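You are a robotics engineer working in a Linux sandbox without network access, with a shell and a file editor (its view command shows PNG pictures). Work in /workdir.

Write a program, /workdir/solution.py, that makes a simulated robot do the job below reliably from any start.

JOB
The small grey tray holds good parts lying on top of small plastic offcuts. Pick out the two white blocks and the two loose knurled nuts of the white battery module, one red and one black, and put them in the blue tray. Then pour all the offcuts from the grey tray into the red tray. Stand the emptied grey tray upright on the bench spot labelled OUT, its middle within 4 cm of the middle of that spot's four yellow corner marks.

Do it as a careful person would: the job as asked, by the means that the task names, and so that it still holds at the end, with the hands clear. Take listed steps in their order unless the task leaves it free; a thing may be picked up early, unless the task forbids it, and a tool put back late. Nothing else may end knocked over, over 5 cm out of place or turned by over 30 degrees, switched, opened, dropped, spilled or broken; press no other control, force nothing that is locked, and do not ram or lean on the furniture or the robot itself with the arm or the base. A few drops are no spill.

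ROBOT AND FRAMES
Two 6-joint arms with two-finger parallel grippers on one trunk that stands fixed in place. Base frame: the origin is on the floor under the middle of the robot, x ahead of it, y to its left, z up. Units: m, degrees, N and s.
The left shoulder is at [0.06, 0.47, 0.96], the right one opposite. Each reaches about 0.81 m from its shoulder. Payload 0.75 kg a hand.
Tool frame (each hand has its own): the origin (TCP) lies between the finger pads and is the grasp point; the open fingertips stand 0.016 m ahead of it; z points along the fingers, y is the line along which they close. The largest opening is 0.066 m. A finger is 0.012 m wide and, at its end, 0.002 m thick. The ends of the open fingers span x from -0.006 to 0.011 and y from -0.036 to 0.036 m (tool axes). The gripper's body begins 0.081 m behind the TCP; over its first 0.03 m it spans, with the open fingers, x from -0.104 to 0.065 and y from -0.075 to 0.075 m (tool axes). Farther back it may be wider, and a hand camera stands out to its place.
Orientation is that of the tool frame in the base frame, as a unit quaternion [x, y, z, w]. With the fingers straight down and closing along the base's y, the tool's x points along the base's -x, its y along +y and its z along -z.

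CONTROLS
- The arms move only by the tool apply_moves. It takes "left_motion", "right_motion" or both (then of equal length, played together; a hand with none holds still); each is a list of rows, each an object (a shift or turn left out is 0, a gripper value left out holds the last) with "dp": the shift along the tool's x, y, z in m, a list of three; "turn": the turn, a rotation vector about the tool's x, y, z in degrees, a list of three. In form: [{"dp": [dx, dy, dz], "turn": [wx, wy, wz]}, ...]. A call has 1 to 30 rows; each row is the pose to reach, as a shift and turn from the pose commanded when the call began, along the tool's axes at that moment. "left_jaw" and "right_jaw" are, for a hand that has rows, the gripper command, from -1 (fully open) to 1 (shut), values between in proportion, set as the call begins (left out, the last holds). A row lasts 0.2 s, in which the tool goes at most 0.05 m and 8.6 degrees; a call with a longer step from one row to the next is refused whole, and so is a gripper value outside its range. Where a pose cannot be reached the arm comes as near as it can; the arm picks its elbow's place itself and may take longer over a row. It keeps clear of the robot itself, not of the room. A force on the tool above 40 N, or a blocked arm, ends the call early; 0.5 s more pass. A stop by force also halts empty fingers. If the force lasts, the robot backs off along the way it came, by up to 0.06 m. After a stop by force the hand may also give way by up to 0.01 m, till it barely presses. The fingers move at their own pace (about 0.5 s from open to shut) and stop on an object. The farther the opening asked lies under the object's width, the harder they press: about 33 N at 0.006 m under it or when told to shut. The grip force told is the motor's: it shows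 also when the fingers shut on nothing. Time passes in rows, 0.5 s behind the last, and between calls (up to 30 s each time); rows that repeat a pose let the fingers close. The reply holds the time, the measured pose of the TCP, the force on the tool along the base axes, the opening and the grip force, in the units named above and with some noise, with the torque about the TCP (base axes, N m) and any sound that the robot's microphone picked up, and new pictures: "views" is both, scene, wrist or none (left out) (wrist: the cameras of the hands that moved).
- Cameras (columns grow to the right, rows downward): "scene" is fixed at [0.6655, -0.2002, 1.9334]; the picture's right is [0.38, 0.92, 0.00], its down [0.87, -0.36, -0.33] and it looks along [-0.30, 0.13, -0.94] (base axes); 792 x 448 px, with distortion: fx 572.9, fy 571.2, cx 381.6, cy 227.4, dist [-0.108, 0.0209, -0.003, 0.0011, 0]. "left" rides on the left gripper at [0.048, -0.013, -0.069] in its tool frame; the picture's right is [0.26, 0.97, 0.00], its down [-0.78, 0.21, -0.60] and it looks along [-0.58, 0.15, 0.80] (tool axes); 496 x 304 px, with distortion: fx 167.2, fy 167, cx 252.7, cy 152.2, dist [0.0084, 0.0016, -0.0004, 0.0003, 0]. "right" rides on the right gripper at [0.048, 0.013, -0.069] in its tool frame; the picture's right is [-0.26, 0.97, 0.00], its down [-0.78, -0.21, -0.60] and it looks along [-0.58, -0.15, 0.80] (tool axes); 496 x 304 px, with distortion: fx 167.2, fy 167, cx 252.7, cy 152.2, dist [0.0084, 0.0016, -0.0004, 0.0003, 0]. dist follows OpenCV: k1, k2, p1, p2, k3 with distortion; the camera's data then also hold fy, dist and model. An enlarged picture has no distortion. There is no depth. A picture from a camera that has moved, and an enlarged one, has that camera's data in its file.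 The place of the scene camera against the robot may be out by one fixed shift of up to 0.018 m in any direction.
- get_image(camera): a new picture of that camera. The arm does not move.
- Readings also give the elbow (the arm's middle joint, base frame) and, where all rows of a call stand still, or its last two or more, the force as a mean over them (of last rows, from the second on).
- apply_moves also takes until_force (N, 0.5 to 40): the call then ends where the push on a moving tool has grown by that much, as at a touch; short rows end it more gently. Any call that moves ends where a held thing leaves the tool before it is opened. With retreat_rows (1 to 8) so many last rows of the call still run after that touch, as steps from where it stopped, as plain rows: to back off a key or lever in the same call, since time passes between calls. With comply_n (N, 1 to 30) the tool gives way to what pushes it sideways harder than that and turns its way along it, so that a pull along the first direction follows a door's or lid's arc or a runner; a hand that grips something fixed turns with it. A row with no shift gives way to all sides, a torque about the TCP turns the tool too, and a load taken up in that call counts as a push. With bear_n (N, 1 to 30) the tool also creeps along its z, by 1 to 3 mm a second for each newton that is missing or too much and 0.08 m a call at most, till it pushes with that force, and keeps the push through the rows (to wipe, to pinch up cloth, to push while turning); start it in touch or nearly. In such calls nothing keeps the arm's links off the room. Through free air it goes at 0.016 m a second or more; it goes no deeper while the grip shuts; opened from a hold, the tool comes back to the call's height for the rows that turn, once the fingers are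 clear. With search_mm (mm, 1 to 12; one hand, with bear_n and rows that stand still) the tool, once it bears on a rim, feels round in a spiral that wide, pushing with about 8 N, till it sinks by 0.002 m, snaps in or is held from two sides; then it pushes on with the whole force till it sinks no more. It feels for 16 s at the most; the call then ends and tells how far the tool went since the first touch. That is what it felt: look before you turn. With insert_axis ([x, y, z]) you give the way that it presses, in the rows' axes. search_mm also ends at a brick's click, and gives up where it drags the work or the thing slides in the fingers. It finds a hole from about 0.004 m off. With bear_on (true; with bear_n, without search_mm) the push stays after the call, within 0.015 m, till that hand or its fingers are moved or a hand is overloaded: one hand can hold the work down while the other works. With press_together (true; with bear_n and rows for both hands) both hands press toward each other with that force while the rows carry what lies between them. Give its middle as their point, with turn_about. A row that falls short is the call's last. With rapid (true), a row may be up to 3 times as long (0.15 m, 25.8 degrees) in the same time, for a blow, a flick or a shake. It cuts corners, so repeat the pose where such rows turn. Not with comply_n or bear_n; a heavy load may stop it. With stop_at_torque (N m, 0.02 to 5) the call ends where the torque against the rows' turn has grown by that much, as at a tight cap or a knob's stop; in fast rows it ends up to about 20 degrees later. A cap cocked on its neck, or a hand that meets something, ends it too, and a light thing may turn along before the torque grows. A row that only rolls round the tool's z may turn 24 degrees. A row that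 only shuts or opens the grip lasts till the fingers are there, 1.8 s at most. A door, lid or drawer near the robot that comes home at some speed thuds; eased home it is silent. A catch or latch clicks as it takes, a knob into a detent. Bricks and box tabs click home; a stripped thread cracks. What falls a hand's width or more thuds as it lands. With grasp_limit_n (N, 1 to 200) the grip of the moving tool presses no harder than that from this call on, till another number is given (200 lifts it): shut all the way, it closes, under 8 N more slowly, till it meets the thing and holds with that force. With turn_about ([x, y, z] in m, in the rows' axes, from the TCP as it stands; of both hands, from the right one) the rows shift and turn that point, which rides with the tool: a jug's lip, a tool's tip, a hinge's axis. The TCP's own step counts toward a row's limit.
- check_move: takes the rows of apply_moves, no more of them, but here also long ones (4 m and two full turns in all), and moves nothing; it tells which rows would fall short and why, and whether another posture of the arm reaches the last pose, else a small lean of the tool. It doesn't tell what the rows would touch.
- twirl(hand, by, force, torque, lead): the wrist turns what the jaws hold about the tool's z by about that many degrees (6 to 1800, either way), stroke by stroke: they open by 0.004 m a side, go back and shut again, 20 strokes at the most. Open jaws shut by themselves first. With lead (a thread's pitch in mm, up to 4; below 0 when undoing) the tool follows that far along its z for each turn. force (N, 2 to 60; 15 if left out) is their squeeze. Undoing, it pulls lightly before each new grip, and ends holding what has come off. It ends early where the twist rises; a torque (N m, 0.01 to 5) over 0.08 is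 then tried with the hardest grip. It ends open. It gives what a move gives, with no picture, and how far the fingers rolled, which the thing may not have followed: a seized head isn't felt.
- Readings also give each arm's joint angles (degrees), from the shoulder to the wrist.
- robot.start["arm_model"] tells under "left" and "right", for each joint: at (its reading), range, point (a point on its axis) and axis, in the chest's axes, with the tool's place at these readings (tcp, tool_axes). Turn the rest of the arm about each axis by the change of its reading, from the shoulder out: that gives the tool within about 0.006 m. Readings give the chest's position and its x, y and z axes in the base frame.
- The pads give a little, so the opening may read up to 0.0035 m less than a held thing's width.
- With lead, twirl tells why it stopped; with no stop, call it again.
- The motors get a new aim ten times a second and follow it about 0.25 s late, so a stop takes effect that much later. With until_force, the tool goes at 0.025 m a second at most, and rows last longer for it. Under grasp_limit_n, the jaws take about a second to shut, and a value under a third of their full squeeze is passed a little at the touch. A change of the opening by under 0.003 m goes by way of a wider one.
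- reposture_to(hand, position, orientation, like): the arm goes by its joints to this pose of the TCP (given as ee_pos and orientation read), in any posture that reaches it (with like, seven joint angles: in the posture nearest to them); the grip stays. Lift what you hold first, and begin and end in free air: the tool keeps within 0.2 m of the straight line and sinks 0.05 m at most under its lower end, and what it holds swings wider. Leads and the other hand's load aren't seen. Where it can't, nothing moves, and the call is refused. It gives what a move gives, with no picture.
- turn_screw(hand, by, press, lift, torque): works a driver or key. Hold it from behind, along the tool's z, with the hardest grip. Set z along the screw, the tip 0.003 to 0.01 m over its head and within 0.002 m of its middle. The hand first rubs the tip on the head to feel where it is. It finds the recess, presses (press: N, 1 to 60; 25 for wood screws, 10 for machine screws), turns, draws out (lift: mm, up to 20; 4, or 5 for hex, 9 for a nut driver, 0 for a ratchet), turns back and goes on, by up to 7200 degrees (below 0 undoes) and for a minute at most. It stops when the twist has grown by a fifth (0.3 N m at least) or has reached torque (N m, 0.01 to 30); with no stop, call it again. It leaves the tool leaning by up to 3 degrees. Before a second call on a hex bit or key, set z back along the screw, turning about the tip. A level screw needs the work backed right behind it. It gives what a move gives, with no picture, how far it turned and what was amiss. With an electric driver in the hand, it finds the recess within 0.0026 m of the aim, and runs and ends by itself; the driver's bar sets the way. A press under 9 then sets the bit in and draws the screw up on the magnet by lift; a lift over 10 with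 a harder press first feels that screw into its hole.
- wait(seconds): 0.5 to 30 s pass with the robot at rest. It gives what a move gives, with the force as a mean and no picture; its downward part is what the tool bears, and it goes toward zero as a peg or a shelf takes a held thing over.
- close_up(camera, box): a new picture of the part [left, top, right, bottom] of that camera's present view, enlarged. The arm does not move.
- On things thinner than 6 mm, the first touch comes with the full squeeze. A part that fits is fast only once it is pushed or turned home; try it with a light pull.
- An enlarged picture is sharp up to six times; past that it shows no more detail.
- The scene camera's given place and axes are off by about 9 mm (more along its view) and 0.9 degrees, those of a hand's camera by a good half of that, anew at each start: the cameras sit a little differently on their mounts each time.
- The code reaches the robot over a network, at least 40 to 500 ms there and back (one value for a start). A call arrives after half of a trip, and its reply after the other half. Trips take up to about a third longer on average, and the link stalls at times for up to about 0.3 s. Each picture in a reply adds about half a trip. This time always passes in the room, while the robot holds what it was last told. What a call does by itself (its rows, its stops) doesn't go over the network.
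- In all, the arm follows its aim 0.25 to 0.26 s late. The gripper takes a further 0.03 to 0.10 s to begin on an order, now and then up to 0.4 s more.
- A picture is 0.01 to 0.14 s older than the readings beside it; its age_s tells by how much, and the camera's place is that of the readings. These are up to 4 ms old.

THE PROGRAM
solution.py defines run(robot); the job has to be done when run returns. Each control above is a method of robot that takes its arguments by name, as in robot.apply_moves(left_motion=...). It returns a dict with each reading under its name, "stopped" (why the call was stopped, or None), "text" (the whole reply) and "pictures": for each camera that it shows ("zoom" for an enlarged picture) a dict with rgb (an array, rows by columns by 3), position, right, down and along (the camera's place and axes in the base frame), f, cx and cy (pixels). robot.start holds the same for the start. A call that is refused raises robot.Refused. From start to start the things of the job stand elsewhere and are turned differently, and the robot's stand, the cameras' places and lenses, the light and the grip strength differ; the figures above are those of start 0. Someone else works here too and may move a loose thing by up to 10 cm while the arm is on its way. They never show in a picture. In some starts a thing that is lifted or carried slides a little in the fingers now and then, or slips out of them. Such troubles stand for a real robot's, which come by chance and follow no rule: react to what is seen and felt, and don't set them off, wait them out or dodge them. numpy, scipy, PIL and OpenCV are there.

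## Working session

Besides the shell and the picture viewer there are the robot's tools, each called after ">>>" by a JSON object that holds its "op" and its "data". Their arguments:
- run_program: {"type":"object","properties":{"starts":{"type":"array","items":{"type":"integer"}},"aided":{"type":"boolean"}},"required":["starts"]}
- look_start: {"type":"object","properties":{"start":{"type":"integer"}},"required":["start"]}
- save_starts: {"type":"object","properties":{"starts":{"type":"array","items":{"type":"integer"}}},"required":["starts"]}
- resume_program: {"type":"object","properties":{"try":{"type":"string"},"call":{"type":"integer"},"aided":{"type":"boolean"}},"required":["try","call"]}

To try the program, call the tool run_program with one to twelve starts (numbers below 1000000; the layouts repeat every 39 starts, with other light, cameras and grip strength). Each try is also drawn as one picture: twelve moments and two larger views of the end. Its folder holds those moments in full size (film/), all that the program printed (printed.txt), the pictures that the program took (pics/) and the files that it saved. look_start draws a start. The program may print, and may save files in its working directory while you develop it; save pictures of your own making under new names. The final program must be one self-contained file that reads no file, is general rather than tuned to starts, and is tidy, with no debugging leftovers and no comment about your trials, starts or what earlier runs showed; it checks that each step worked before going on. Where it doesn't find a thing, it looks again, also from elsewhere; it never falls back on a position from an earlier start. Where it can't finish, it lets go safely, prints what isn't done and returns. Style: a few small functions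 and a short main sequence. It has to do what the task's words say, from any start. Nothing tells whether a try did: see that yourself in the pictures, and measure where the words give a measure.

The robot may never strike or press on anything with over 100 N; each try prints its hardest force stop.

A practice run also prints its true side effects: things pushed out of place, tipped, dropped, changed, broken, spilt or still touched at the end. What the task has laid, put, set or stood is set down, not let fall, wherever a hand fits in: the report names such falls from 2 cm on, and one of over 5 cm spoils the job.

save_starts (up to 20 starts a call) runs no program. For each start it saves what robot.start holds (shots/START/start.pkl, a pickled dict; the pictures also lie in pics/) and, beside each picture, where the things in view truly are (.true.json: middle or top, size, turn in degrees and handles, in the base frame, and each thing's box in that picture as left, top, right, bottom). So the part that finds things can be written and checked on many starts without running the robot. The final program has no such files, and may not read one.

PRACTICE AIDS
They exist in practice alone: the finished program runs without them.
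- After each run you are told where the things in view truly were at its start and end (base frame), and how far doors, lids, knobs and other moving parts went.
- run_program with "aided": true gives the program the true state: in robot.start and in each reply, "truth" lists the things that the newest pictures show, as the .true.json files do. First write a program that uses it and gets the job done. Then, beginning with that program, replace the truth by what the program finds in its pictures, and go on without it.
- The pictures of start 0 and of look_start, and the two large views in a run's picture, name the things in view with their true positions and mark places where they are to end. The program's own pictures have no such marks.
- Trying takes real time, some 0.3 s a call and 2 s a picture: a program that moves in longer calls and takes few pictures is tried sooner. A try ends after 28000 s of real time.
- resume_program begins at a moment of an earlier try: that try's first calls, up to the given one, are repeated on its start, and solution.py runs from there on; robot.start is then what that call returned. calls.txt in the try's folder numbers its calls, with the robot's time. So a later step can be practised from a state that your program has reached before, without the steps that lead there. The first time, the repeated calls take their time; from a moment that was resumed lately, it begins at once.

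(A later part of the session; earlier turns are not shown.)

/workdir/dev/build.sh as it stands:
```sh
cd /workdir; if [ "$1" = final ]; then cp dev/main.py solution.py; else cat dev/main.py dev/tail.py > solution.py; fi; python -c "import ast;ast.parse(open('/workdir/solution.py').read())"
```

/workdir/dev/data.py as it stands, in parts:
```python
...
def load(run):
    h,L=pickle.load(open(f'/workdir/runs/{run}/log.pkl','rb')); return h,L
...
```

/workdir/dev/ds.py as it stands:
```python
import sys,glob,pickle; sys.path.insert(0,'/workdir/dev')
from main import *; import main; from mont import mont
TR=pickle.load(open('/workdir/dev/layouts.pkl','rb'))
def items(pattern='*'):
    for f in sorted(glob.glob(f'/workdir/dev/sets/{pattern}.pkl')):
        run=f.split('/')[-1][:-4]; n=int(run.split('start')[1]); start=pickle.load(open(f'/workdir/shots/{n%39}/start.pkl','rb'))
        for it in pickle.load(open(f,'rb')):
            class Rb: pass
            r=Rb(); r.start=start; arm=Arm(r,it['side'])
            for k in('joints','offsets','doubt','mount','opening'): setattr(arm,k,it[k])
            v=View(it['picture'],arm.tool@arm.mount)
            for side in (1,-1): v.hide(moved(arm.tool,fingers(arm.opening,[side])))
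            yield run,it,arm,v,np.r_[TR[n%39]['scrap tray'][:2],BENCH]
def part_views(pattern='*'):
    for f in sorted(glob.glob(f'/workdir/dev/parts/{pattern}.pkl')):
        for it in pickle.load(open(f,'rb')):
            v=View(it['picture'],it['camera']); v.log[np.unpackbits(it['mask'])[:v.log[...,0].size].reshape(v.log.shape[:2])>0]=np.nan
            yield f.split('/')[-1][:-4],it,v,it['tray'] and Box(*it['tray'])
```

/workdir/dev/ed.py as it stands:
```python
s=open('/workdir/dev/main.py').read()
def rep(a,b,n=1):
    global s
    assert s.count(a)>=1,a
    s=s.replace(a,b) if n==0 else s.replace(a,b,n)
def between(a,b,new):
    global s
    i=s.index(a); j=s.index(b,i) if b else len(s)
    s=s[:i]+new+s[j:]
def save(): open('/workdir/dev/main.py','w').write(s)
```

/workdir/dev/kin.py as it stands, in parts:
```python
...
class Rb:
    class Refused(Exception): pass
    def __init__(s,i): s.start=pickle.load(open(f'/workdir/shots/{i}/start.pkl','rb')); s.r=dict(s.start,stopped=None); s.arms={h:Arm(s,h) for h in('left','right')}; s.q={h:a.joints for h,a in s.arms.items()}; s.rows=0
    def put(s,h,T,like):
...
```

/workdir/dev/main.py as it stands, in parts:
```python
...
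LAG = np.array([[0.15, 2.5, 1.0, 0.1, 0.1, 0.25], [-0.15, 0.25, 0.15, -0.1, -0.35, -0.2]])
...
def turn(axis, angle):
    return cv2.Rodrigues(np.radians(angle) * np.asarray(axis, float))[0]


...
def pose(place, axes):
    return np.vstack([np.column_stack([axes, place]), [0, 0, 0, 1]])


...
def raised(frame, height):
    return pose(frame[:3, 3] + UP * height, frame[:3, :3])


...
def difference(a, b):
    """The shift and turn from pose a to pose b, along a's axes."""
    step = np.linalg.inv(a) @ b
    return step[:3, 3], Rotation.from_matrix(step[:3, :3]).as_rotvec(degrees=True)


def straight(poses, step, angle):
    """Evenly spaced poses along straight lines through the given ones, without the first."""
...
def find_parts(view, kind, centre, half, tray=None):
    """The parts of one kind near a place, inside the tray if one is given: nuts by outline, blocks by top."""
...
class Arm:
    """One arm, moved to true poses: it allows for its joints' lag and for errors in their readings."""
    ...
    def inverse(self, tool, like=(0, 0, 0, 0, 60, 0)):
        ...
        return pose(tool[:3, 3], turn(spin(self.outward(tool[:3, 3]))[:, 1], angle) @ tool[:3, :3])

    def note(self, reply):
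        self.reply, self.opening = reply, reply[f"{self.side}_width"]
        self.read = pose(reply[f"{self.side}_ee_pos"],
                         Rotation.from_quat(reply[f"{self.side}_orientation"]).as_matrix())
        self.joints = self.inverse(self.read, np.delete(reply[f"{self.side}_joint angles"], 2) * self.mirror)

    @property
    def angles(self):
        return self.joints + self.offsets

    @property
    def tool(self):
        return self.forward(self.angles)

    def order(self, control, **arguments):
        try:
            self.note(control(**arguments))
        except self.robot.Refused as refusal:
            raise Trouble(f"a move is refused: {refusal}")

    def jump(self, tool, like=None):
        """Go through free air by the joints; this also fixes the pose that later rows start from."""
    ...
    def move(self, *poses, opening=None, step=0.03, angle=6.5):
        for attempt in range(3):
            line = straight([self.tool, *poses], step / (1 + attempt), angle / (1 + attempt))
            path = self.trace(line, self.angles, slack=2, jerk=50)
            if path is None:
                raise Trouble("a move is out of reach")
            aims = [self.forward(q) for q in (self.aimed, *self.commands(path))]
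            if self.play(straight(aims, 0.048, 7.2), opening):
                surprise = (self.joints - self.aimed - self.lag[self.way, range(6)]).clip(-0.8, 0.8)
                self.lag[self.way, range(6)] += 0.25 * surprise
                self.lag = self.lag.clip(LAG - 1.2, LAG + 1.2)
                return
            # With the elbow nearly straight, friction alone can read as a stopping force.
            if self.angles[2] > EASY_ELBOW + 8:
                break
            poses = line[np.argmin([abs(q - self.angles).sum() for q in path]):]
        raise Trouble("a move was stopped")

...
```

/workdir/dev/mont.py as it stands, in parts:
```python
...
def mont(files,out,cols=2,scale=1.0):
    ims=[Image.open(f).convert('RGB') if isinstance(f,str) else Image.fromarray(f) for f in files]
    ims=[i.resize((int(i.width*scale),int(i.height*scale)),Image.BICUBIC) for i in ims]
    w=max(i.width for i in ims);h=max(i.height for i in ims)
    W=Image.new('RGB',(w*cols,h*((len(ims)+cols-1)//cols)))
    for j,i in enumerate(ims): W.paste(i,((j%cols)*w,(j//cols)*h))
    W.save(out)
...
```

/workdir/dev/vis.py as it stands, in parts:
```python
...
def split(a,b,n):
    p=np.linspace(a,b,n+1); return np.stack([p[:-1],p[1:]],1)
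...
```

```bash
cd /workdir/dev; cat > t54.py <<'EOF'
import sys,glob,pickle
import numpy as np
from main import *
np.set_printoptions(precision=1,suppress=True,linewidth=200)
# dead-reckon the commanded pose from the calls alone
R=[]
for f in sorted(glob.glob('/workdir/runs/02[3-7]*/log.pkl')):
    start,L=pickle.load(open(f,'rb')); run=f.split('/')[-2]
    class Rb: pass
    r=Rb(); r.start=start; arms={h:Arm(r,h) for h in('left','right')}; cmd={}
    for i,(n,k,o) in enumerate(L):
        if n=='reposture_to':
            h=k['hand']; cmd[h]=pose(k['position'],Rotation.from_quat(k['orientation']).as_matrix())
        elif n=='apply_moves':
            h='left' if 'left_motion' in k else 'right'; row=k[h+'_motion'][-1]; cmd[h]=cmd[h]@pose(row['dp'],turn(row['turn'],1))
            if o['stopped']: continue
        else: continue
        a=arms[h]; a.note(o); q=a.inverse(cmd[h],a.joints); d=a.joints-q
        ex=np.maximum(d-LAG.max(0),LAG.min(0)-d).clip(0)
        s,t=difference(cmd[h],a.read)
        R.append((run,i+1,n,ex,a.joints,o[h+'_ft_force']))
pickle.dump(R,open('t54.pkl','wb'))
good=[r for r in R if not(('136' in r[0] and r[1]>45) or('119' in r[0] and r[1]>113))]
E=np.array([r[3] for r in good]); print(len(E)); print(np.percentile(E,[50,90,99,99.9,100],axis=0))
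for r in sorted(good,key=lambda r:-r[3].max())[:25]: print(*r)
bad=[r for r in R if (('136' in r[0] and r[1]>45) or('119' in r[0] and r[1]>113))]
print(np.percentile([r[3].max() for r in bad],[0,5,50,100]))
EOF
python t54.py
```

```text
3773
[[0.  0.1 0.1 0.  0.1 0. ]
 [0.2 0.5 0.6 0.4 0.5 0.3]
 [0.5 1.  1.4 1.  1.  0.8]
 [0.8 1.3 1.9 1.6 1.5 1.4]
 [1.6 1.9 2.9 2.3 1.7 2.5]]
025_start43 118 apply_moves [0.  1.9 2.9 1.2 1.5 1.3] [-33.5  50.2  43.6  26.9  42.8 -33.5] [28.8, -18.7, 0.6]
023_start102 97 apply_moves [1.6 0.  0.  1.6 0.9 2.5] [-32.  -37.6 154.6  57.1  35.2 -87.9] [8.8, -8.5, 0.0]
023_start103 30 apply_moves [0.  0.  2.3 0.1 1.  0. ] [-60.5  59.6  34.1   2.1  36.9   2.9] [13.8, -23.3, -2.9]
027_start124 100 apply_moves [0.  0.  2.3 0.  1.7 0. ] [ 59.6  57.2  28.8 -15.7  48.   20.7] [-9.5, -19.1, -0.5]
026_start127 109 apply_moves [0.8 0.  0.8 2.3 0.1 2.3] [-12.2 -19.1 138.4 -44.9  23.4  65.2] [13.5, -4.9, -2.2]
023_start108 24 apply_moves [0.  0.7 1.9 0.1 0.1 0.1] [-63.1  53.   41.3   2.1  36.5   0.7] [-11.6, 23.6, 0.2]
024_start117 59 apply_moves [0.  1.  1.9 0.  0.6 0.1] [-55.9  45.1  45.9  -4.7  68.4  -6.4] [-16.3, 24.0, -5.0]
026_start126 108 apply_moves [0.1 1.2 1.9 0.7 0.7 0.5] [-42.7  48.6  46.7  50.2  80.7 -94.1] [24.5, -21.7, 0.3]
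027_start132 107 apply_moves [0.  1.7 1.8 0.8 1.1 0.4] [-35.1  55.2  41.6  35.8  45.1 -54.7] [27.2, -20.9, -2.6]
027_start138 44 apply_moves [0.1 1.  1.8 0.3 0.1 0.3] [-62.4  51.8  40.5  -0.3  42.6  -2.8] [-14.1, 27.3, -1.6]
024_start113 42 apply_moves [0.  0.9 1.8 0.  1.2 0. ] [-67.8  47.5  43.7   2.5  73.7   1.1] [12.1, -29.9, 3.4]
026_start130 42 apply_moves [0.  0.7 1.8 0.  1.5 0. ] [-61.7  52.2  41.5   2.4  46.8   2.3] [13.0, -26.7, 1.4]
027_start137 41 apply_moves [0.1 0.9 1.8 0.2 0.6 0.1] [-64.5  50.3  37.5   0.3  60.7  -2. ] [-12.0, 27.4, -4.3]
024_start114 59 apply_moves [0.  1.  1.8 0.3 0.  0.6] [-58.   49.   40.7   2.8  61.7  -2.3] [-15.7, 26.0, -4.3]
023_start100 94 apply_moves [0.  1.  1.7 0.  0.9 0. ] [-46.8  33.6  56.4   3.5  89.4 -45.7] [-16.0, 17.3, -6.2]
027_start133 85 apply_moves [0.  1.  1.7 0.2 1.  0.1] [-60.8  45.4  49.7   1.5  63.6  -3.8] [13.8, -25.4, 0.5]
027_start132 108 apply_moves [0.  1.5 1.7 0.7 1.  0.5] [-35.1  55.   41.7  35.9  45.  -54.6] [27.7, -19.8, -3.0]
025_start45 119 apply_moves [0.1 0.5 0.3 1.7 0.2 1.2] [-55.7  11.9 110.8 -62.9  29.6  81.2] [0.7, -1.7, 6.7]
024_start123 41 apply_moves [0.  0.9 1.7 0.3 0.  0.2] [-63.8  45.8  44.9   0.5  59.2  -5.3] [-12.6, 25.5, -3.5]
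023_start107 41 apply_moves [0.  0.  1.7 0.5 1.4 0.3] [-50.   59.2  28.5   1.9  41.3  -4.3] [-20.4, 25.2, -3.2]
023_start111 86 apply_moves [0.  0.5 1.7 0.  0.9 0. ] [-70.1  48.7  36.2   1.7  83.   -1.2] [-11.9, 28.8, -7.5]
023_start103 47 apply_moves [0.  0.  1.6 0.1 1.4 0. ] [-67.5  53.9  42.3   3.7  34.1   0.7] [2.5, -5.2, 5.1]
026_start126 25 apply_moves [0.  0.  1.6 0.3 1.3 0.2] [-58.9  50.6  46.8  -1.2  36.7  -2.4] [0.3, -1.3, 4.9]
023_start100 62 apply_moves [0.  0.7 1.6 0.6 0.6 0.9] [-70.2  50.1  43.8   4.   46.9  -0.8] [-10.2, 28.0, -2.9]
023_start102 59 apply_moves [0.  0.7 1.6 0.4 0.7 0.5] [-57.8  48.3  43.   -1.3  58.9  -6. ] [-15.4, 23.9, -3.5]
[ 5.9  6.4  8.2 13.9]
```

```bash
cd /workdir/dev; python -c "
import pickle; s=pickle.load(open('/workdir/shots/3/start.pkl','rb')); print(list(s)); print(s['text'][-300:])"
cat > e71.py <<'EOF'
from ed import *
rep('''    def order(self, control, **arguments):''','''    @property
    def astray(self):
        """Whether the robot has changed the commanded pose that the next rows would start from."""
        return "out of reach" in self.reply["text"] or abs(self.joints - self.aimed - LAG.mean(0)).max() > 4.5

    def order(self, control, **arguments):''')
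rep('''        for attempt in range(3):
            line = straight(''','''        for attempt in range(3):
            if self.astray:
                self.jump(raised(self.tool, 0.015), self.angles)
            line = straight(''')
save()
EOF
python e71.py; sed -i "s/s.r=dict(s.start,stopped=None)/s.r=dict(s.start,stopped=None,text='')/" kin.py; cd ..; sh dev/build.sh
```

```text
['stopped', 'text', 'clock', 'left_ee_pos', 'left_orientation', 'left_ft_force', 'left_ft_torque', 'left_width', 'left_grip_force', 'left_joint angles', 'left_elbow', 'right_ee_pos', 'right_orientation', 'right_ft_force', 'right_ft_torque', 'right_width', 'right_grip_force', 'right_joint angles', 'right_elbow', 'chest position', 'chest axes', 'pictures', 'arm_model']
ce: [-0.1, -0.4, -0.4]
right_ft_torque: [0.02, -0.04, 0.0]
right_width: 0.066
right_grip_force: 0.0
right_joint angles: [48.9, -0.3, 0.0, 67.3, 0.0, 113.5, 48.8]
right_elbow: [0.098, -0.4258, 1.2601]
chest position: [-0.0001, 0.0, 0.96]
chest axes: [[1.0, 0.0, 0.0], [0.0, 1.0, 0.0], [0.0, 0.0, 1.0]]
```

>>> {"op": "run_program", "data": {"starts": [136,119]}}

```text
start 136: the program ran to its end; ended at 212 s after 118 calls; force stops 0; side effects: none; picture: runs/028_start136/film.png
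truly, at the start (base frame, m): spacer block middle [0.37, 0.066, 0.9], turned 90.0 degrees; busbar tray top [0.33, -0.178, 0.884], turned -120.0 degrees; spacer block middle [0.37, 0.135, 0.898], turned 89.0 degrees; knurled terminal nut middle [0.386, 0.098, 0.894], turned 89.0 degrees; knurled terminal nut middle [0.354, 0.099, 0.894], turned 92.0 degrees; scrap tray middle [0.37, 0.1, 0.9], turned 90.0 degrees; reject tray middle [0.337, 0.48, 0.9], turned 66.0 degrees; plastic offcut middle [0.385, 0.075, 0.887], turned 90.0 degrees; plastic offcut middle [0.385, 0.12, 0.887], turned 110.0 degrees; plastic offcut middle [0.355, 0.075, 0.887], turned 130.0 degrees; plastic offcut middle [0.355, 0.12, 0.887], turned 150.0 degrees; outfeed spot top [0.59, 0.13, 0.88], turned 90.0 degrees; sponge middle [0.55, -0.375, 0.896]; knurled terminal nut middle [0.554, 0.4, 0.946], turned -87.0 degrees; busbar tray middle [0.33, -0.178, 0.89], turned -120.0 degrees
truly, at the end (base frame, m): spacer block middle [0.38, -0.123, 0.894], turned 117.0 degrees; busbar tray top [0.33, -0.178, 0.884], turned -120.0 degrees; spacer block middle [0.339, -0.151, 0.893], turned 114.0 degrees; knurled terminal nut middle [0.301, -0.178, 0.891], turned 26.0 degrees; knurled terminal nut middle [0.338, -0.098, 0.891], turned 22.0 degrees; scrap tray middle [0.594, 0.13, 0.9], turned 91.0 degrees; reject tray middle [0.337, 0.48, 0.9], turned 65.0 degrees; plastic offcut middle [0.321, 0.426, 0.891], turned -146.0 degrees; plastic offcut middle [0.262, 0.459, 0.887], turned -156.0 degrees; plastic offcut middle [0.308, 0.423, 0.887], turned -102.0 degrees; plastic offcut middle [0.271, 0.376, 0.887], turned -24.0 degrees; outfeed spot top [0.59, 0.13, 0.88], turned 90.0 degrees; knurled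 terminal nut middle [0.546, 0.54, 0.946], turned -87.0 degrees; battery module middle [0.55, 0.47, 0.913], turned -87.0 degrees; knurled terminal nut middle [0.554, 0.4, 0.946], turned -87.0 degrees
truly, parts that move: test button slides from 0 (shut) to 3 (open) mm: -0 at the start, -0 to -0 on the way, -0 at the end; probe switch turns from 0 (shut) to 90 (open) degrees: 0 at the start, 0 to 0 on the way, 0 at the end; test range dial turns from 0 (shut) to 90 (open) degrees: 0 at the start, 0 to 0 on the way, 0 at the end; tester power switch turns from 0 (shut) to 90 (open) degrees: 90 at the start, 90 to 90 on the way, 90 at the end
calls 118 clock 211.6

start 119: the program ran to its end; ended at 215 s after 120 calls; force stops 0; side effects: none; picture: runs/028_start119/film.png
truly, at the start (base frame, m): spacer block middle [0.42, 0.066, 0.9], turned 90.0 degrees; busbar tray top [0.426, -0.153, 0.884], turned -45.0 degrees; spacer block middle [0.42, 0.135, 0.898], turned 89.0 degrees; knurled terminal nut middle [0.436, 0.098, 0.894], turned 89.0 degrees; knurled terminal nut middle [0.404, 0.099, 0.894], turned 92.0 degrees; scrap tray middle [0.42, 0.1, 0.9], turned 90.0 degrees; reject tray middle [0.419, 0.333, 0.9], turned 82.0 degrees; plastic offcut middle [0.435, 0.075, 0.887], turned 90.0 degrees; plastic offcut middle [0.435, 0.12, 0.887], turned 110.0 degrees; plastic offcut middle [0.405, 0.075, 0.887], turned 130.0 degrees; plastic offcut middle [0.405, 0.12, 0.887], turned 150.0 degrees; outfeed spot top [0.64, 0.13, 0.88], turned 90.0 degrees; sponge middle [0.6, -0.375, 0.896]; busbar tray middle [0.426, -0.153, 0.89], turned -45.0 degrees; knurled terminal nut middle [0.604, 0.4, 0.946], turned -87.0 degrees
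truly, at the end (base frame, m): spacer block middle [0.433, -0.105, 0.894], turned 123.0 degrees; busbar tray top [0.426, -0.153, 0.884], turned -45.0 degrees; spacer block middle [0.393, -0.15, 0.893], turned 118.0 degrees; knurled terminal nut middle [0.37, -0.103, 0.891], turned 32.0 degrees; knurled terminal nut middle [0.401, -0.07, 0.891], turned 40.0 degrees; scrap tray middle [0.638, 0.133, 0.9], turned 78.0 degrees; reject tray middle [0.419, 0.333, 0.9], turned 82.0 degrees; plastic offcut middle [0.439, 0.391, 0.887], turned -143.0 degrees; plastic offcut middle [0.471, 0.45, 0.887], turned 161.0 degrees; plastic offcut middle [0.408, 0.429, 0.887], turned 93.0 degrees; plastic offcut middle [0.389, 0.318, 0.887], turned -64.0 degrees; outfeed spot top [0.64, 0.13, 0.88], turned 90.0 degrees; battery module middle [0.6, 0.47, 0.913], turned -87.0 degrees
truly, parts that move: test button slides from 0 (shut) to 3 (open) mm: -0 at the start, -0 to -0 on the way, -0 at the end; probe switch turns from 0 (shut) to 90 (open) degrees: 0 at the start, 0 to 0 on the way, 0 at the end; emergency stop button slides from 0 (shut) to 8 (open) mm: 0 at the start, 0 to 0 on the way, 0 at the end; tester power switch turns from 0 (shut) to 90 (open) degrees: 90 at the start, 90 to 90 on the way, 90 at the end; right clamp arm turns from 0 (shut) to 85 (open) degrees: 0 at the start, 0 to 0 on the way, 0 at the end
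calls 120 clock 215.0
```

```bash
cd /workdir; for s in 136 119; do echo == $s; grep -n "jump" runs/028_start$s/log.txt | cut -c1-150; done; sed -n 54,64p runs/028_start136/log.txt | cut -c1-150; tail -16 runs/028_start119/log.txt | cut -c1-150; cd dev; python - <<'EOF'
import pickle
for s in (136,119):
    L=pickle.load(open(f'/workdir/runs/028_start{s}/log.pkl','rb'))[1]
    print(s,[i+1 for i,(n,k,o) in enumerate(L) if 'out of reach' in o['text']])
EOF
```

```text
== 136
1:#1 3s jump [ 250.  620. 1150.] h38 t0 err [-3.7 -1.9  5.8] [-0.1 -1.2 -0.1] F[ 8  6 10] 
2:#2 4s jump [ 250. -620. 1150.] h-38 t0 err [-3.9  3.2  6.6] [-0.  -1.4 -0.3] F[ 9 -5 10] 
4:#4 9s jump [354.5 108.  980. ] h0 t0 err [ 0.2 -0.3  2. ] [ 0.3  0.  -0.2] F[-10  13  -4] 
== 119
1:#1 3s jump [ 250.  620. 1150.] h38 t0 err [-3.2 -1.5  6. ] [-0.1 -1.2  0.1] F[9 6 9] 
2:#2 4s jump [ 250. -620. 1150.] h-38 t0 err [-2.9  3.3  6.8] [-0.  -1.4 -0.6] F[ 8 -6 11] 
4:#4 9s jump [426.5 112.  980. ] h0 t0 err [-0.6 -0.5  1.5] [ 0.3 -0.1 -0.1] F[-16  15  -4] 
#41 71s move [ 333.2 -147.5  949.7] h-66 t35 err [-0.   0.4 -3.3] [ 0.1  0.6 -0.2] F[-8 18 -1] w25.1 
#42 71s fit_tray blue[ 325.7 -178.5]59 off [ 1.2  0.3 -1.1 -3.   3.1  3. ] 
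#43 73s move [ 333.1 -144.3  924.8] h-66 t35 err [-1.  -0.9 -1.3] [-0.1  0.4  0. ] F[ 12 -28   0] w25.1 
#44 74s move [ 333.1 -144.3  917.8] h-66 t35 err [-1.2 -0.8  4.1] [ 0.1 -0.5 -0.1] F[ 11 -28   1] w25.1 
#45 76s grip 36.1 -> 36.1 [ 332.3 -144.9  920.1] h-66 t36 
#46 77s move [ 332.3 -144.9  945.8] h-66 t36 err [-0.9  1.8 -1.6] [0.1 0.1 0.2] F[ 0 -1 -7] w36.1 
#46 77s let_go  
#47 80s move [ 265.4  -78.8 1070. ] h-40 t25 err [ 0.5 -0.3  1.7] [-0.2 -0.5  0.2] F[ 1  1 -9] w66.0 
#48 80s fit_tray blue[ 323.8 -183.1]59 off [ 1.2  0.3 -1.  -2.9  3.2  3. ] 
#49 80s fit_tray blue[ 324.4 -182.8]59 off [ 1.2  0.2 -1.1 -2.8  3.2  3.1] 
#49 80s find_parts block[ 330.9 -154.3]-67 block[ 374.7 -128.5]-63 
#102 176s move [393.8 335.1 972.8] h-44 t50 err [-1.1 -2.4  4.9] [-0.4 -0.5  1. ] F[14 -4 -3] w1.9 
#103 176s look_for False red[421.4 327.4]82 
#105 184s move [ 459.7  427.3 1053.6] h-14 t102 err [0.8 1.5 3.8] [0.  0.5 0.8] F[-10  -5   4] w1.9 
#106 186s move [ 459.7  427.3 1053.6] h-14 t102 err [0.7 0.1 0.5] [ 0.1 -0.   0. ] F[-8 -6  4] w1.9 
#108 194s move [393.8 335.1 972.8] h-44 t50 err [-2.2  1.  -2.2] [-0.   0.2  0.7] F[0 3 5] w1.9 
#109 198s move [635.5  74.1 944.1] h-10 t50 err [-1.5  0.6 -5.1] [-0.2  0.8 -0.1] F[-17  17  -1] w1.9 
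#110 199s move [635.5  74.1 921.1] h-10 t50 err [ 0.1 -1.1 -2. ] [ 0.1  0.1 -0.1] F[ 2 -2  5] w1.9 
#111 200s move [635.5  74.1 914.1] h-10 t50 err [ 0.3 -0.4 -0.3] [ 0.  -0.3  0.5] F[ 10 -10   6] w1.9 
#112 201s grip 12.9 -> 12.7 [635.6  73.9 913.1] h-11 t50 
#113 203s move [635.6  73.9 960.6] h-11 t50 err [-1.5 -0.3 -5.5] [ 0.   1.  -0.3] F[ 2 -2 -8] w12.9 
#113 203s let_go  
#114 205s move [606.5 152.6 971.7] h-15 t25 err [ 1.6  1.3 -1.1] [-0.2  0.3 -0.2] F[-20  11  -6] w65.7 
#115 205s fit_tray grey[644.4 130.4]78 off [ 1.4  0.  -0.8 -3.7  0.3  2.4] 
#116 205s fit_tray grey[644.  130.8]77 off [ 1.4  0.1 -0.8 -3.6  0.2  2.5] 
#118 213s move [ 250.  620. 1150.] h38 t0 err [-1.5 -2.   4.7] [-0.2 -0.6 -0. ] F[ -7  -6 -11] w65.7 
#120 215s move [ 250.  620. 1150.] h38 t0 err [ 0.1 -0.1 -0.7] [ 0.2 -0.  -0.1] F[1 0 7] w65.7 
136 []
119 []
```

```bash
cd /workdir; cat > dev/x4.py <<'EOF'

_lower0 = Arm.lower
def _deep(arm, tool):
    _lower0(arm, tool)
    if arm.held: arm.move(raised(tool, -0.013), step=0.005)
Arm.lower = _deep
_jump0 = Arm.jump
def _j(arm, *a):
    if arm.astray: print('astray at', len(_LOG), 'text' if 'out of reach' in arm.reply['text'] else 'joints')
    _jump0(arm, *a)
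Arm.jump = _j
EOF
cat dev/main.py dev/tail.py dev/x4.py > solution.py
```

```text
(no output)
```

>>> {"op": "run_program", "data": {"starts": [136,119,103], "aided": true}}

```text
start 136: the program ran to its end; ended at 221 s after 125 calls; force stops 0; side effects: none; picture: runs/029_start136/film.png
truly, at the start (base frame, m): spacer block middle [0.37, 0.066, 0.9], turned 90.0 degrees; busbar tray top [0.33, -0.178, 0.884], turned -120.0 degrees; spacer block middle [0.37, 0.135, 0.898], turned 89.0 degrees; knurled terminal nut middle [0.386, 0.098, 0.894], turned 89.0 degrees; knurled terminal nut middle [0.354, 0.099, 0.894], turned 92.0 degrees; scrap tray middle [0.37, 0.1, 0.9], turned 90.0 degrees; reject tray middle [0.337, 0.48, 0.9], turned 66.0 degrees; plastic offcut middle [0.385, 0.075, 0.887], turned 90.0 degrees; plastic offcut middle [0.385, 0.12, 0.887], turned 110.0 degrees; plastic offcut middle [0.355, 0.075, 0.887], turned 130.0 degrees; plastic offcut middle [0.355, 0.12, 0.887], turned 150.0 degrees; outfeed spot top [0.59, 0.13, 0.88], turned 90.0 degrees; sponge middle [0.55, -0.375, 0.896]; knurled terminal nut middle [0.554, 0.4, 0.946], turned -87.0 degrees; busbar tray middle [0.33, -0.178, 0.89], turned -120.0 degrees
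truly, at the end (base frame, m): spacer block middle [0.384, -0.126, 0.894], turned 115.0 degrees; busbar tray top [0.333, -0.177, 0.884], turned -121.0 degrees; spacer block middle [0.299, -0.154, 0.893], turned 110.0 degrees; knurled terminal nut middle [0.343, -0.138, 0.891], turned 26.0 degrees; knurled terminal nut middle [0.339, -0.097, 0.891], turned 14.0 degrees; scrap tray middle [0.599, 0.122, 0.9], turned 90.0 degrees; reject tray middle [0.337, 0.48, 0.9], turned 66.0 degrees; plastic offcut middle [0.293, 0.363, 0.887], turned 75.0 degrees; plastic offcut middle [0.384, 0.446, 0.887], turned -109.0 degrees; plastic offcut middle [0.268, 0.42, 0.887], turned 171.0 degrees; plastic offcut middle [0.399, 0.469, 0.891], turned 168.0 degrees; outfeed spot top [0.59, 0.13, 0.88], turned 90.0 degrees; knurled terminal nut middle [0.546, 0.54, 0.946], turned -87.0 degrees; battery module middle [0.55, 0.47, 0.913], turned -87.0 degrees; knurled terminal nut middle [0.554, 0.4, 0.946], turned -87.0 degrees
truly, parts that move: test button slides from 0 (shut) to 3 (open) mm: -0 at the start, -0 to -0 on the way, -0 at the end; probe switch turns from 0 (shut) to 90 (open) degrees: 0 at the start, 0 to 0 on the way, 0 at the end; test range dial turns from 0 (shut) to 90 (open) degrees: 0 at the start, 0 to 0 on the way, 0 at the end; tester power switch turns from 0 (shut) to 90 (open) degrees: 90 at the start, 90 to 90 on the way, 90 at the end
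astray at 48 text
calls 125 clock 220.7

start 119: the program ran to its end; ended at 222 s after 126 calls; force stops 0; side effects: none; picture: runs/029_start119/film.png
truly, at the start (base frame, m): spacer block middle [0.42, 0.066, 0.9], turned 90.0 degrees; busbar tray top [0.426, -0.153, 0.884], turned -45.0 degrees; spacer block middle [0.42, 0.135, 0.898], turned 89.0 degrees; knurled terminal nut middle [0.436, 0.098, 0.894], turned 89.0 degrees; knurled terminal nut middle [0.404, 0.099, 0.894], turned 92.0 degrees; scrap tray middle [0.42, 0.1, 0.9], turned 90.0 degrees; reject tray middle [0.419, 0.333, 0.9], turned 82.0 degrees; plastic offcut middle [0.435, 0.075, 0.887], turned 90.0 degrees; plastic offcut middle [0.435, 0.12, 0.887], turned 110.0 degrees; plastic offcut middle [0.405, 0.075, 0.887], turned 130.0 degrees; plastic offcut middle [0.405, 0.12, 0.887], turned 150.0 degrees; outfeed spot top [0.64, 0.13, 0.88], turned 90.0 degrees; sponge middle [0.6, -0.375, 0.896]; busbar tray middle [0.426, -0.153, 0.89], turned -45.0 degrees; knurled terminal nut middle [0.604, 0.4, 0.946], turned -87.0 degrees
truly, at the end (base frame, m): spacer block middle [0.43, -0.107, 0.894], turned 124.0 degrees; busbar tray top [0.423, -0.154, 0.884], turned -45.0 degrees; spacer block middle [0.394, -0.153, 0.893], turned 119.0 degrees; knurled terminal nut middle [0.374, -0.112, 0.891], turned 37.0 degrees; knurled terminal nut middle [0.401, -0.074, 0.891], turned 39.0 degrees; scrap tray middle [0.644, 0.127, 0.9], turned 80.0 degrees; reject tray middle [0.419, 0.333, 0.9], turned 82.0 degrees; plastic offcut middle [0.434, 0.383, 0.887], turned -101.0 degrees; plastic offcut middle [0.492, 0.353, 0.887], turned 170.0 degrees; plastic offcut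 middle [0.421, 0.339, 0.887], turned -30.0 degrees; plastic offcut middle [0.407, 0.391, 0.887], turned -35.0 degrees; outfeed spot top [0.64, 0.13, 0.88], turned 90.0 degrees
truly, parts that move: test button slides from 0 (shut) to 3 (open) mm: -0 at the start, -0 to -0 on the way, -0 at the end; probe switch turns from 0 (shut) to 90 (open) degrees: 0 at the start, 0 to 0 on the way, 0 at the end; emergency stop button slides from 0 (shut) to 8 (open) mm: 0 at the start, 0 to 0 on the way, 0 at the end; tester power switch turns from 0 (shut) to 90 (open) degrees: 90 at the start, 90 to 90 on the way, 90 at the end; right clamp arm turns from 0 (shut) to 85 (open) degrees: 0 at the start, 0 to 0 on the way, 0 at the end
astray at 117 text
calls 126 clock 221.4

start 103: the program ran to its end; ended at 185 s after 128 calls; force stops 1, the hardest at 40 N; side effects: none; picture: runs/029_start103/film.png
truly, at the start (base frame, m): spacer block middle [0.42, 0.066, 0.9], turned 90.0 degrees; busbar tray top [0.421, -0.207, 0.884], turned 168.0 degrees; spacer block middle [0.42, 0.135, 0.898], turned 89.0 degrees; knurled terminal nut middle [0.436, 0.098, 0.894], turned 89.0 degrees; knurled terminal nut middle [0.404, 0.099, 0.894], turned 92.0 degrees; scrap tray middle [0.42, 0.1, 0.9], turned 90.0 degrees; reject tray middle [0.402, 0.375, 0.9], turned 120.0 degrees; plastic offcut middle [0.435, 0.075, 0.887], turned 90.0 degrees; plastic offcut middle [0.435, 0.12, 0.887], turned 110.0 degrees; plastic offcut middle [0.405, 0.075, 0.887], turned 130.0 degrees; plastic offcut middle [0.405, 0.12, 0.887], turned 150.0 degrees; outfeed spot top [0.64, 0.13, 0.88], turned 90.0 degrees; busbar tray middle [0.421, -0.207, 0.89], turned 168.0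 degrees; sponge middle [0.6, -0.375, 0.896]; knurled terminal nut middle [0.604, 0.4, 0.946], turned -87.0 degrees
truly, at the end (base frame, m): spacer block middle [0.449, -0.178, 0.894], turned 108.0 degrees; busbar tray top [0.421, -0.21, 0.884], turned 168.0 degrees; spacer block middle [0.406, -0.208, 0.893], turned 119.0 degrees; knurled terminal nut middle [0.357, -0.198, 0.891], turned 30.0 degrees; knurled terminal nut middle [0.357, -0.166, 0.891], turned 24.0 degrees; scrap tray middle [0.652, 0.128, 0.9], turned 91.0 degrees; reject tray middle [0.402, 0.375, 0.9], turned 120.0 degrees; plastic offcut middle [0.379, 0.41, 0.887], turned -94.0 degrees; plastic offcut middle [0.451, 0.337, 0.887], turned 61.0 degrees; plastic offcut middle [0.316, 0.441, 0.891], turned 35.0 degrees; plastic offcut middle [0.383, 0.378, 0.887], turned 124.0 degrees; outfeed spot top [0.64, 0.13, 0.88], turned 90.0 degrees; knurled terminal nut middle [0.596, 0.54, 0.946], turned -87.0 degrees
truly, parts that move: test button slides from 0 (shut) to 3 (open) mm: -0 at the start, -0 to -0 on the way, -0 at the end; probe switch turns from 0 (shut) to 90 (open) degrees: 0 at the start, 0 to 0 on the way, 0 at the end; test range dial turns from 0 (shut) to 90 (open) degrees: 0 at the start, 0 to 0 on the way, 0 at the end; emergency stop button slides from 0 (shut) to 8 (open) mm: 0 at the start, 0 to 0 on the way, 0 at the end
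calls 128 clock 184.9
```

```bash
cd /workdir; grep -A9 -B3 "^#47 " runs/029_start136/log.txt | cut -c1-150; echo; tail -13 runs/029_start119/log.txt | cut -c1-150; echo; grep -B6 -A6 "jump" runs/029_start103/log.txt | tail -16 | cut -c1-150; cat dev/x2.py
```

```text
#44 74s fit_tray blue[ 328.  -179.7]60 off [ 1.1  0.5 -1.4 -2.1  3.3  1.7] 
#45 76s move [ 293.9 -156.6  925.2] h-70 t35 err [-1.2 -0.8 -2.9] [-0.1  0.2  0.3] F[ 3 -7  7] w24.9 
#46 77s move [ 293.9 -156.6  918.2] h-70 t35 err [-0.1 -2.2  4. ] [ 0.1 -0.8 -0. ] F[  6 -19  11] w24.9 
#47 78s move [ 293.9 -156.6  905.2] h-70 t35 err [ 0.6 -2.9 16.8] [ 0.1 -1.7  0.1] F[  5 -14  18] w24.9 
#48 81s grip 35.9 -> 35.9 [ 295.  -159.7  920.7] h-71 t37 
#49 82s jump [ 295.  -159.7  935.7] h-71 t37 err [-0.4 -0.1 -3.6] [0.  0.5 0.1] F[ 1  0 -8] 
#50 83s move [ 295.  -159.7  945.7] h-71 t37 err [ 0.2 -0.4  0.4] [-0.2 -0.2 -0.2] F[ 2 -4 -6] w35.9 
#50 83s let_go  
#51 86s move [ 267.4  -80.3 1070. ] h-40 t25 err [-0.6  0.6 -0.1] [-0. -0.  0.] F[ 1 -1 -8] w66.0 
#52 86s fit_tray blue[ 327.5 -182. ]60 off [ 1.1  0.5 -1.2 -2.2  3.4  1.7] 
#53 86s fit_tray blue[ 327.7 -181.7]60 off [ 1.1  0.4 -1.3 -2.2  3.5  1.7] 
#53 86s find_parts block[ 377.5 -130.5]-63 block[ 291.5 -156.4]-69 
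#54 90s move [368.8  96.6 980.1] h1 t0 err [-2.5 -0.2 -2.9] [-0.   0.7  0.1] F[ 2 -2  4] w66.0 

#113 201s move [638.   68.6 948.2] h-10 t50 err [-1.4  0.4 -4. ] [-0.   0.5  0.2] F[-19  18  -2] w1.9 
#114 203s move [638.   68.6 925.2] h-10 t50 err [-0.9 -0.7 -2.7] [-0.2  0.2 -0.3] F[ 2 -2  4] w1.9 
#115 204s move [638.   68.6 918.2] h-10 t50 err [2.2 1.3 2.3] [ 0.1 -0.2 -0. ] F[ 1 -4  6] w1.9 
#116 205s move [638.   68.6 905.2] h-10 t50 err [ 3.6  0.8 14.2] [ 0.1 -1.8  0.3] F[10 -9 13] w1.9 
#117 207s grip 12.9 -> 12.9 [641.6  69.5 919.3] h-10 t52 
#118 208s jump [641.6  69.5 934.3] h-10 t52 err [ 0.9  1.3 -6.9] [-0.5  0.7  0.5] F[ 0  0 -8] 
#119 209s move [641.6  69.5 960.2] h-10 t52 err [ 0.8  2.6 -3.9] [-0.2  0.4 -0. ] F[ 2 -1 -8] w12.9 
#119 209s let_go  
#120 211s move [605.3 155.5 967.8] h-16 t30 err [ 0.5  0.8 -3.3] [-0.5  0.3  0.3] F[ 23 -14   0] w65.7 
#121 211s fit_tray grey[650.  124.1]79 off [ 1.4  0.1 -0.8 -3.9  0.3  2.6] 
#122 211s fit_tray grey[649.5 124.5]79 off [ 1.4  0.2 -0.8 -3.9  0.2  2.6] 
#124 219s move [ 250.  620. 1150.] h38 t0 err [ 1.3 -1.5  0.9] [ 0.6 -0.4  0.5] F[ -7  -7 -10] w65.7 
#126 221s move [ 250.  620. 1150.] h38 t0 err [-0.3  1.4  0.6] [-0.4 -0.2 -0.6] F[ -7  -5 -11] w65.7 

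#10 15s fit_tray grey[428.4  98. ]89 off [ 0.9 -0.5  0.3 -2.4 -1.6  0.2] 
#11 19s move [ 528.4  196.5 1060.8] h-30 t20 err [-1.1  0.9  1.4] [-0.   0.   0.1] F[ 1 -1 -7] w65.9 
--
#25 37s move [422.7  60.  960.6] h-90 t10 err [ 0.7 -0.6 -2.3] [ 0.2  0.3 -0.5] F[ 0  0 -9] w25.0 
#25 37s plan_drop [ 438.2 -168.5  916.7] h-59 t50 
#26 40s move [ 438.2 -168.5  946.7] h-59 t50 err [-1.9  2.3 -2.8] [0.1 0.8 0. ] F[-14  28   0] w25.0 
#27 40s fit_tray blue[ 425.5 -210.6]168 off [ 1.5  0.2 -0.3 -4.2 -0.2 -0.1] 
#28 41s move [ 437.7 -169.6  923.7] h-60 t50 err [-0.4 -0.8 -4.6] [-0.2  0.4  0.2] F[ 3 -6  6] w25.0 
#29 42s move [ 437.7 -169.6  916.7] h-60 t50 err [-1.9  0.3 -3.5] [ 0.1  0.2 -0.1] F[ 19 -35  -1] w25.0 
#31 44s jump [ 435.7 -169.   928.3] h-61 t50 err [ 0.   0.4 -5.6] [-0.1  0.6  0.1] F[-4  5 -8] 
#32 46s move [ 437.7 -169.6  903.7] h-60 t50 err [-0.3 -1.3  9.3] [ 0.1 -1.4  0.2] F[  8 -14  10] w25.0 
#33 47s grip 36.0 -> 35.8 [ 437.6 -169.7  905. ] h-60 t50 
#34 48s move [ 427.4 -152.4  944.5] h-60 t50 err [ 2.3 -0.8 -3.4] [ 0.1  0.6 -0.2] F[ 18 -30   0] w35.8 
#34 48s let_go  
#35 51s move [ 373.9  -73.3 1047.8] h-90 t35 err [-1.7  0.6 -2.7] [ 0.   0.2 -0.1] F[ 0  1 -9] w65.9 
#36 51s fit_tray blue[ 424.3 -208.9]168 off [ 1.5  0.2 -0.3 -4.2 -0.4 -0.1] 

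_take0 = take
_rng = [None]
_slips = Counter()
def take(bench, arm, part, plan):
    _take0(bench, arm, part, plan)
    if _rng[0] is None: _rng[0] = np.random.default_rng(int(bench.robot.start['pictures']['scene']['rgb'].sum()) + SEED)
    g = _rng[0]
    if _slips[part.kind] < (2 if part.kind == 'black nut' else 1) and g.random() < (0.85 if part.kind == 'black nut' else 0.5):
        _slips[part.kind] += 1
        way = g.uniform(0.15, 0.75) * (bench.trays['blue'].place - part.place) * (1, 1, 0) if g.random() < 0.25 else 0
        t = arm.tool
        t = pose(t[:3, 3] + way + np.r_[g.normal(0, 0.005, 2), g.uniform(0, 0.015)], turn(t[:3, 1], g.uniform(-15, 15)) @ t[:3, :3])
        try: travel(bench, arm, t)
        except Trouble: pass
        print('drop', part.kind, 'carry' if np.any(way) else 'lift')
        arm.grip(0.04); arm.grip(0)
```

```bash
cd /workdir/dev; ls parts | tr '\n' ' '; cat > t55.py <<'EOF'
from ds import *
ims=[]
for pat in('022_start59','022_start62'):
    its=[(it,v,t) for run,it,v,t in part_views(pat) if t and t.kind=='grey' and 'block' in it['kinds']]
    print(pat,[(it['i'],len(find_parts(v,'block',t.place,.072,t))) for it,v,t in its])
    ims+=[it['picture']['rgb'] for it,v,t in its[-3:]]
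mont(ims,'a.png',3,0.85)
EOF
python t55.py; cat ../runs/022_start59/printed.txt | head -30; cat mont.py
```

```text
010_start1.pkl 011_start1.pkl 011_start3.pkl 012_start0.pkl 012_start13.pkl 012_start2.pkl 012_start38.pkl 012_start4.pkl 012_start7.pkl 013_start2.pkl 013_start38.pkl 013_start39.pkl 013_start45.pkl 014_start2.pkl 014_start25.pkl 014_start29.pkl 014_start38.pkl 014_start39.pkl 014_start48.pkl 015_start40.pkl 015_start40.scene 015_start44.pkl 015_start44.scene 015_start47.pkl 015_start47.scene 015_start49.pkl 015_start49.scene 015_start50.pkl 015_start50.scene 015_start68.pkl 015_start68.scene 016_start40.pkl 016_start49.pkl 016_start51.pkl 016_start52.pkl 016_start53.pkl 016_start54.pkl 017_start0.pkl 017_start3.pkl 018_start55.pkl 018_start56.pkl 018_start57.pkl 018_start58.pkl 018_start59.pkl 018_start60.pkl 019_start38.pkl 019_start49.pkl 019_start50.pkl 019_start53.pkl 022_start55.pkl 022_start59.pkl 022_start60.pkl 022_start61.pkl 022_start62.pkl 022_start63.pkl 023_start100.pkl 023_start101.pkl 023_start102.pkl 023_start103.pkl 023_start104.pkl 023_start105.pkl 023_start106.pkl 023_start107.pkl 023_start108.pkl 023_start109.pkl 023_start110.pkl 023_start111.pkl 024_start112.pkl 024_start113.pkl 024_start114.pkl 024_start115.pkl 024_start116.pkl 024_start117.pkl 024_start118.pkl 024_start119.pkl 024_start120.pkl 024_start121.pkl 024_start122.pkl 024_start123.pkl 025_start39.pkl 025_start40.pkl 025_start42.pkl 025_start43.pkl 025_start45.pkl 026_start124.pkl 026_start125.pkl 026_start126.pkl 026_start127.pkl 026_start128.pkl 026_start129.pkl 026_start130.pkl 026_start131.pkl 022_start59 [(15, 2), (18, 1), (34, 1), (36, 1), (51, 0), (69, 0), (87, 0), (105, 0), (123, 0), (141, 0), (154, 0), (168, 0), (182, 0), (195, 0), (209, 0), (223, 0), (236, 0), (250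, 0), (264, 0), (277, 0)]
022_start62 [(17, 2), (20, 1), (35, 1), (37, 1), (55, 1), (74, 0), (91, 0), (108, 0), (127, 0), (140, 0), (154, 0), (168, 0), (181, 0), (195, 0), (209, 0), (222, 0), (236, 0), (250, 0), (263, 0), (277, 0)]
drop block lift
Setback: the block has slipped out
drop red nut lift
Setback: the red nut has slipped out
drop black nut lift
Setback: the black nut has slipped out
drop black nut lift
Setback: the black nut has slipped out
Setback: no block is found where the fingers can take it
Setback: no block is found where the fingers can take it
Setback: no block is found where the fingers can take it
Setback: no block is found where the fingers can take it
Setback: no block is found where the fingers can take it
Setback: no block is found where the fingers can take it
Setback: no block is found where the fingers can take it
Setback: no block is found where the fingers can take it
Setback: no block is found where the fingers can take it
Setback: no block is found where the fingers can take it
Setback: no block is found where the fingers can take it
Not done: not all good parts are seen in the blue tray
Not done: nothing is poured, as a good part may still be in the grey tray
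calls 287 clock 374.6
import sys
from PIL import Image
def mont(files,out,cols=2,scale=1.0):
    ims=[Image.open(f).convert('RGB') if isinstance(f,str) else Image.fromarray(f) for f in files]
    ims=[i.resize((int(i.width*scale),int(i.height*scale)),Image.BICUBIC) for i in ims]
    w=max(i.width for i in ims);h=max(i.height for i in ims)
    W=Image.new('RGB',(w*cols,h*((len(ims)+cols-1)//cols)))
    for j,i in enumerate(ims): W.paste(i,((j%cols)*w,(j//cols)*h))
    W.save(out)
if __name__=='__main__':
    mont(sys.argv[4:],sys.argv[1],int(sys.argv[2]),float(sys.argv[3]))
```

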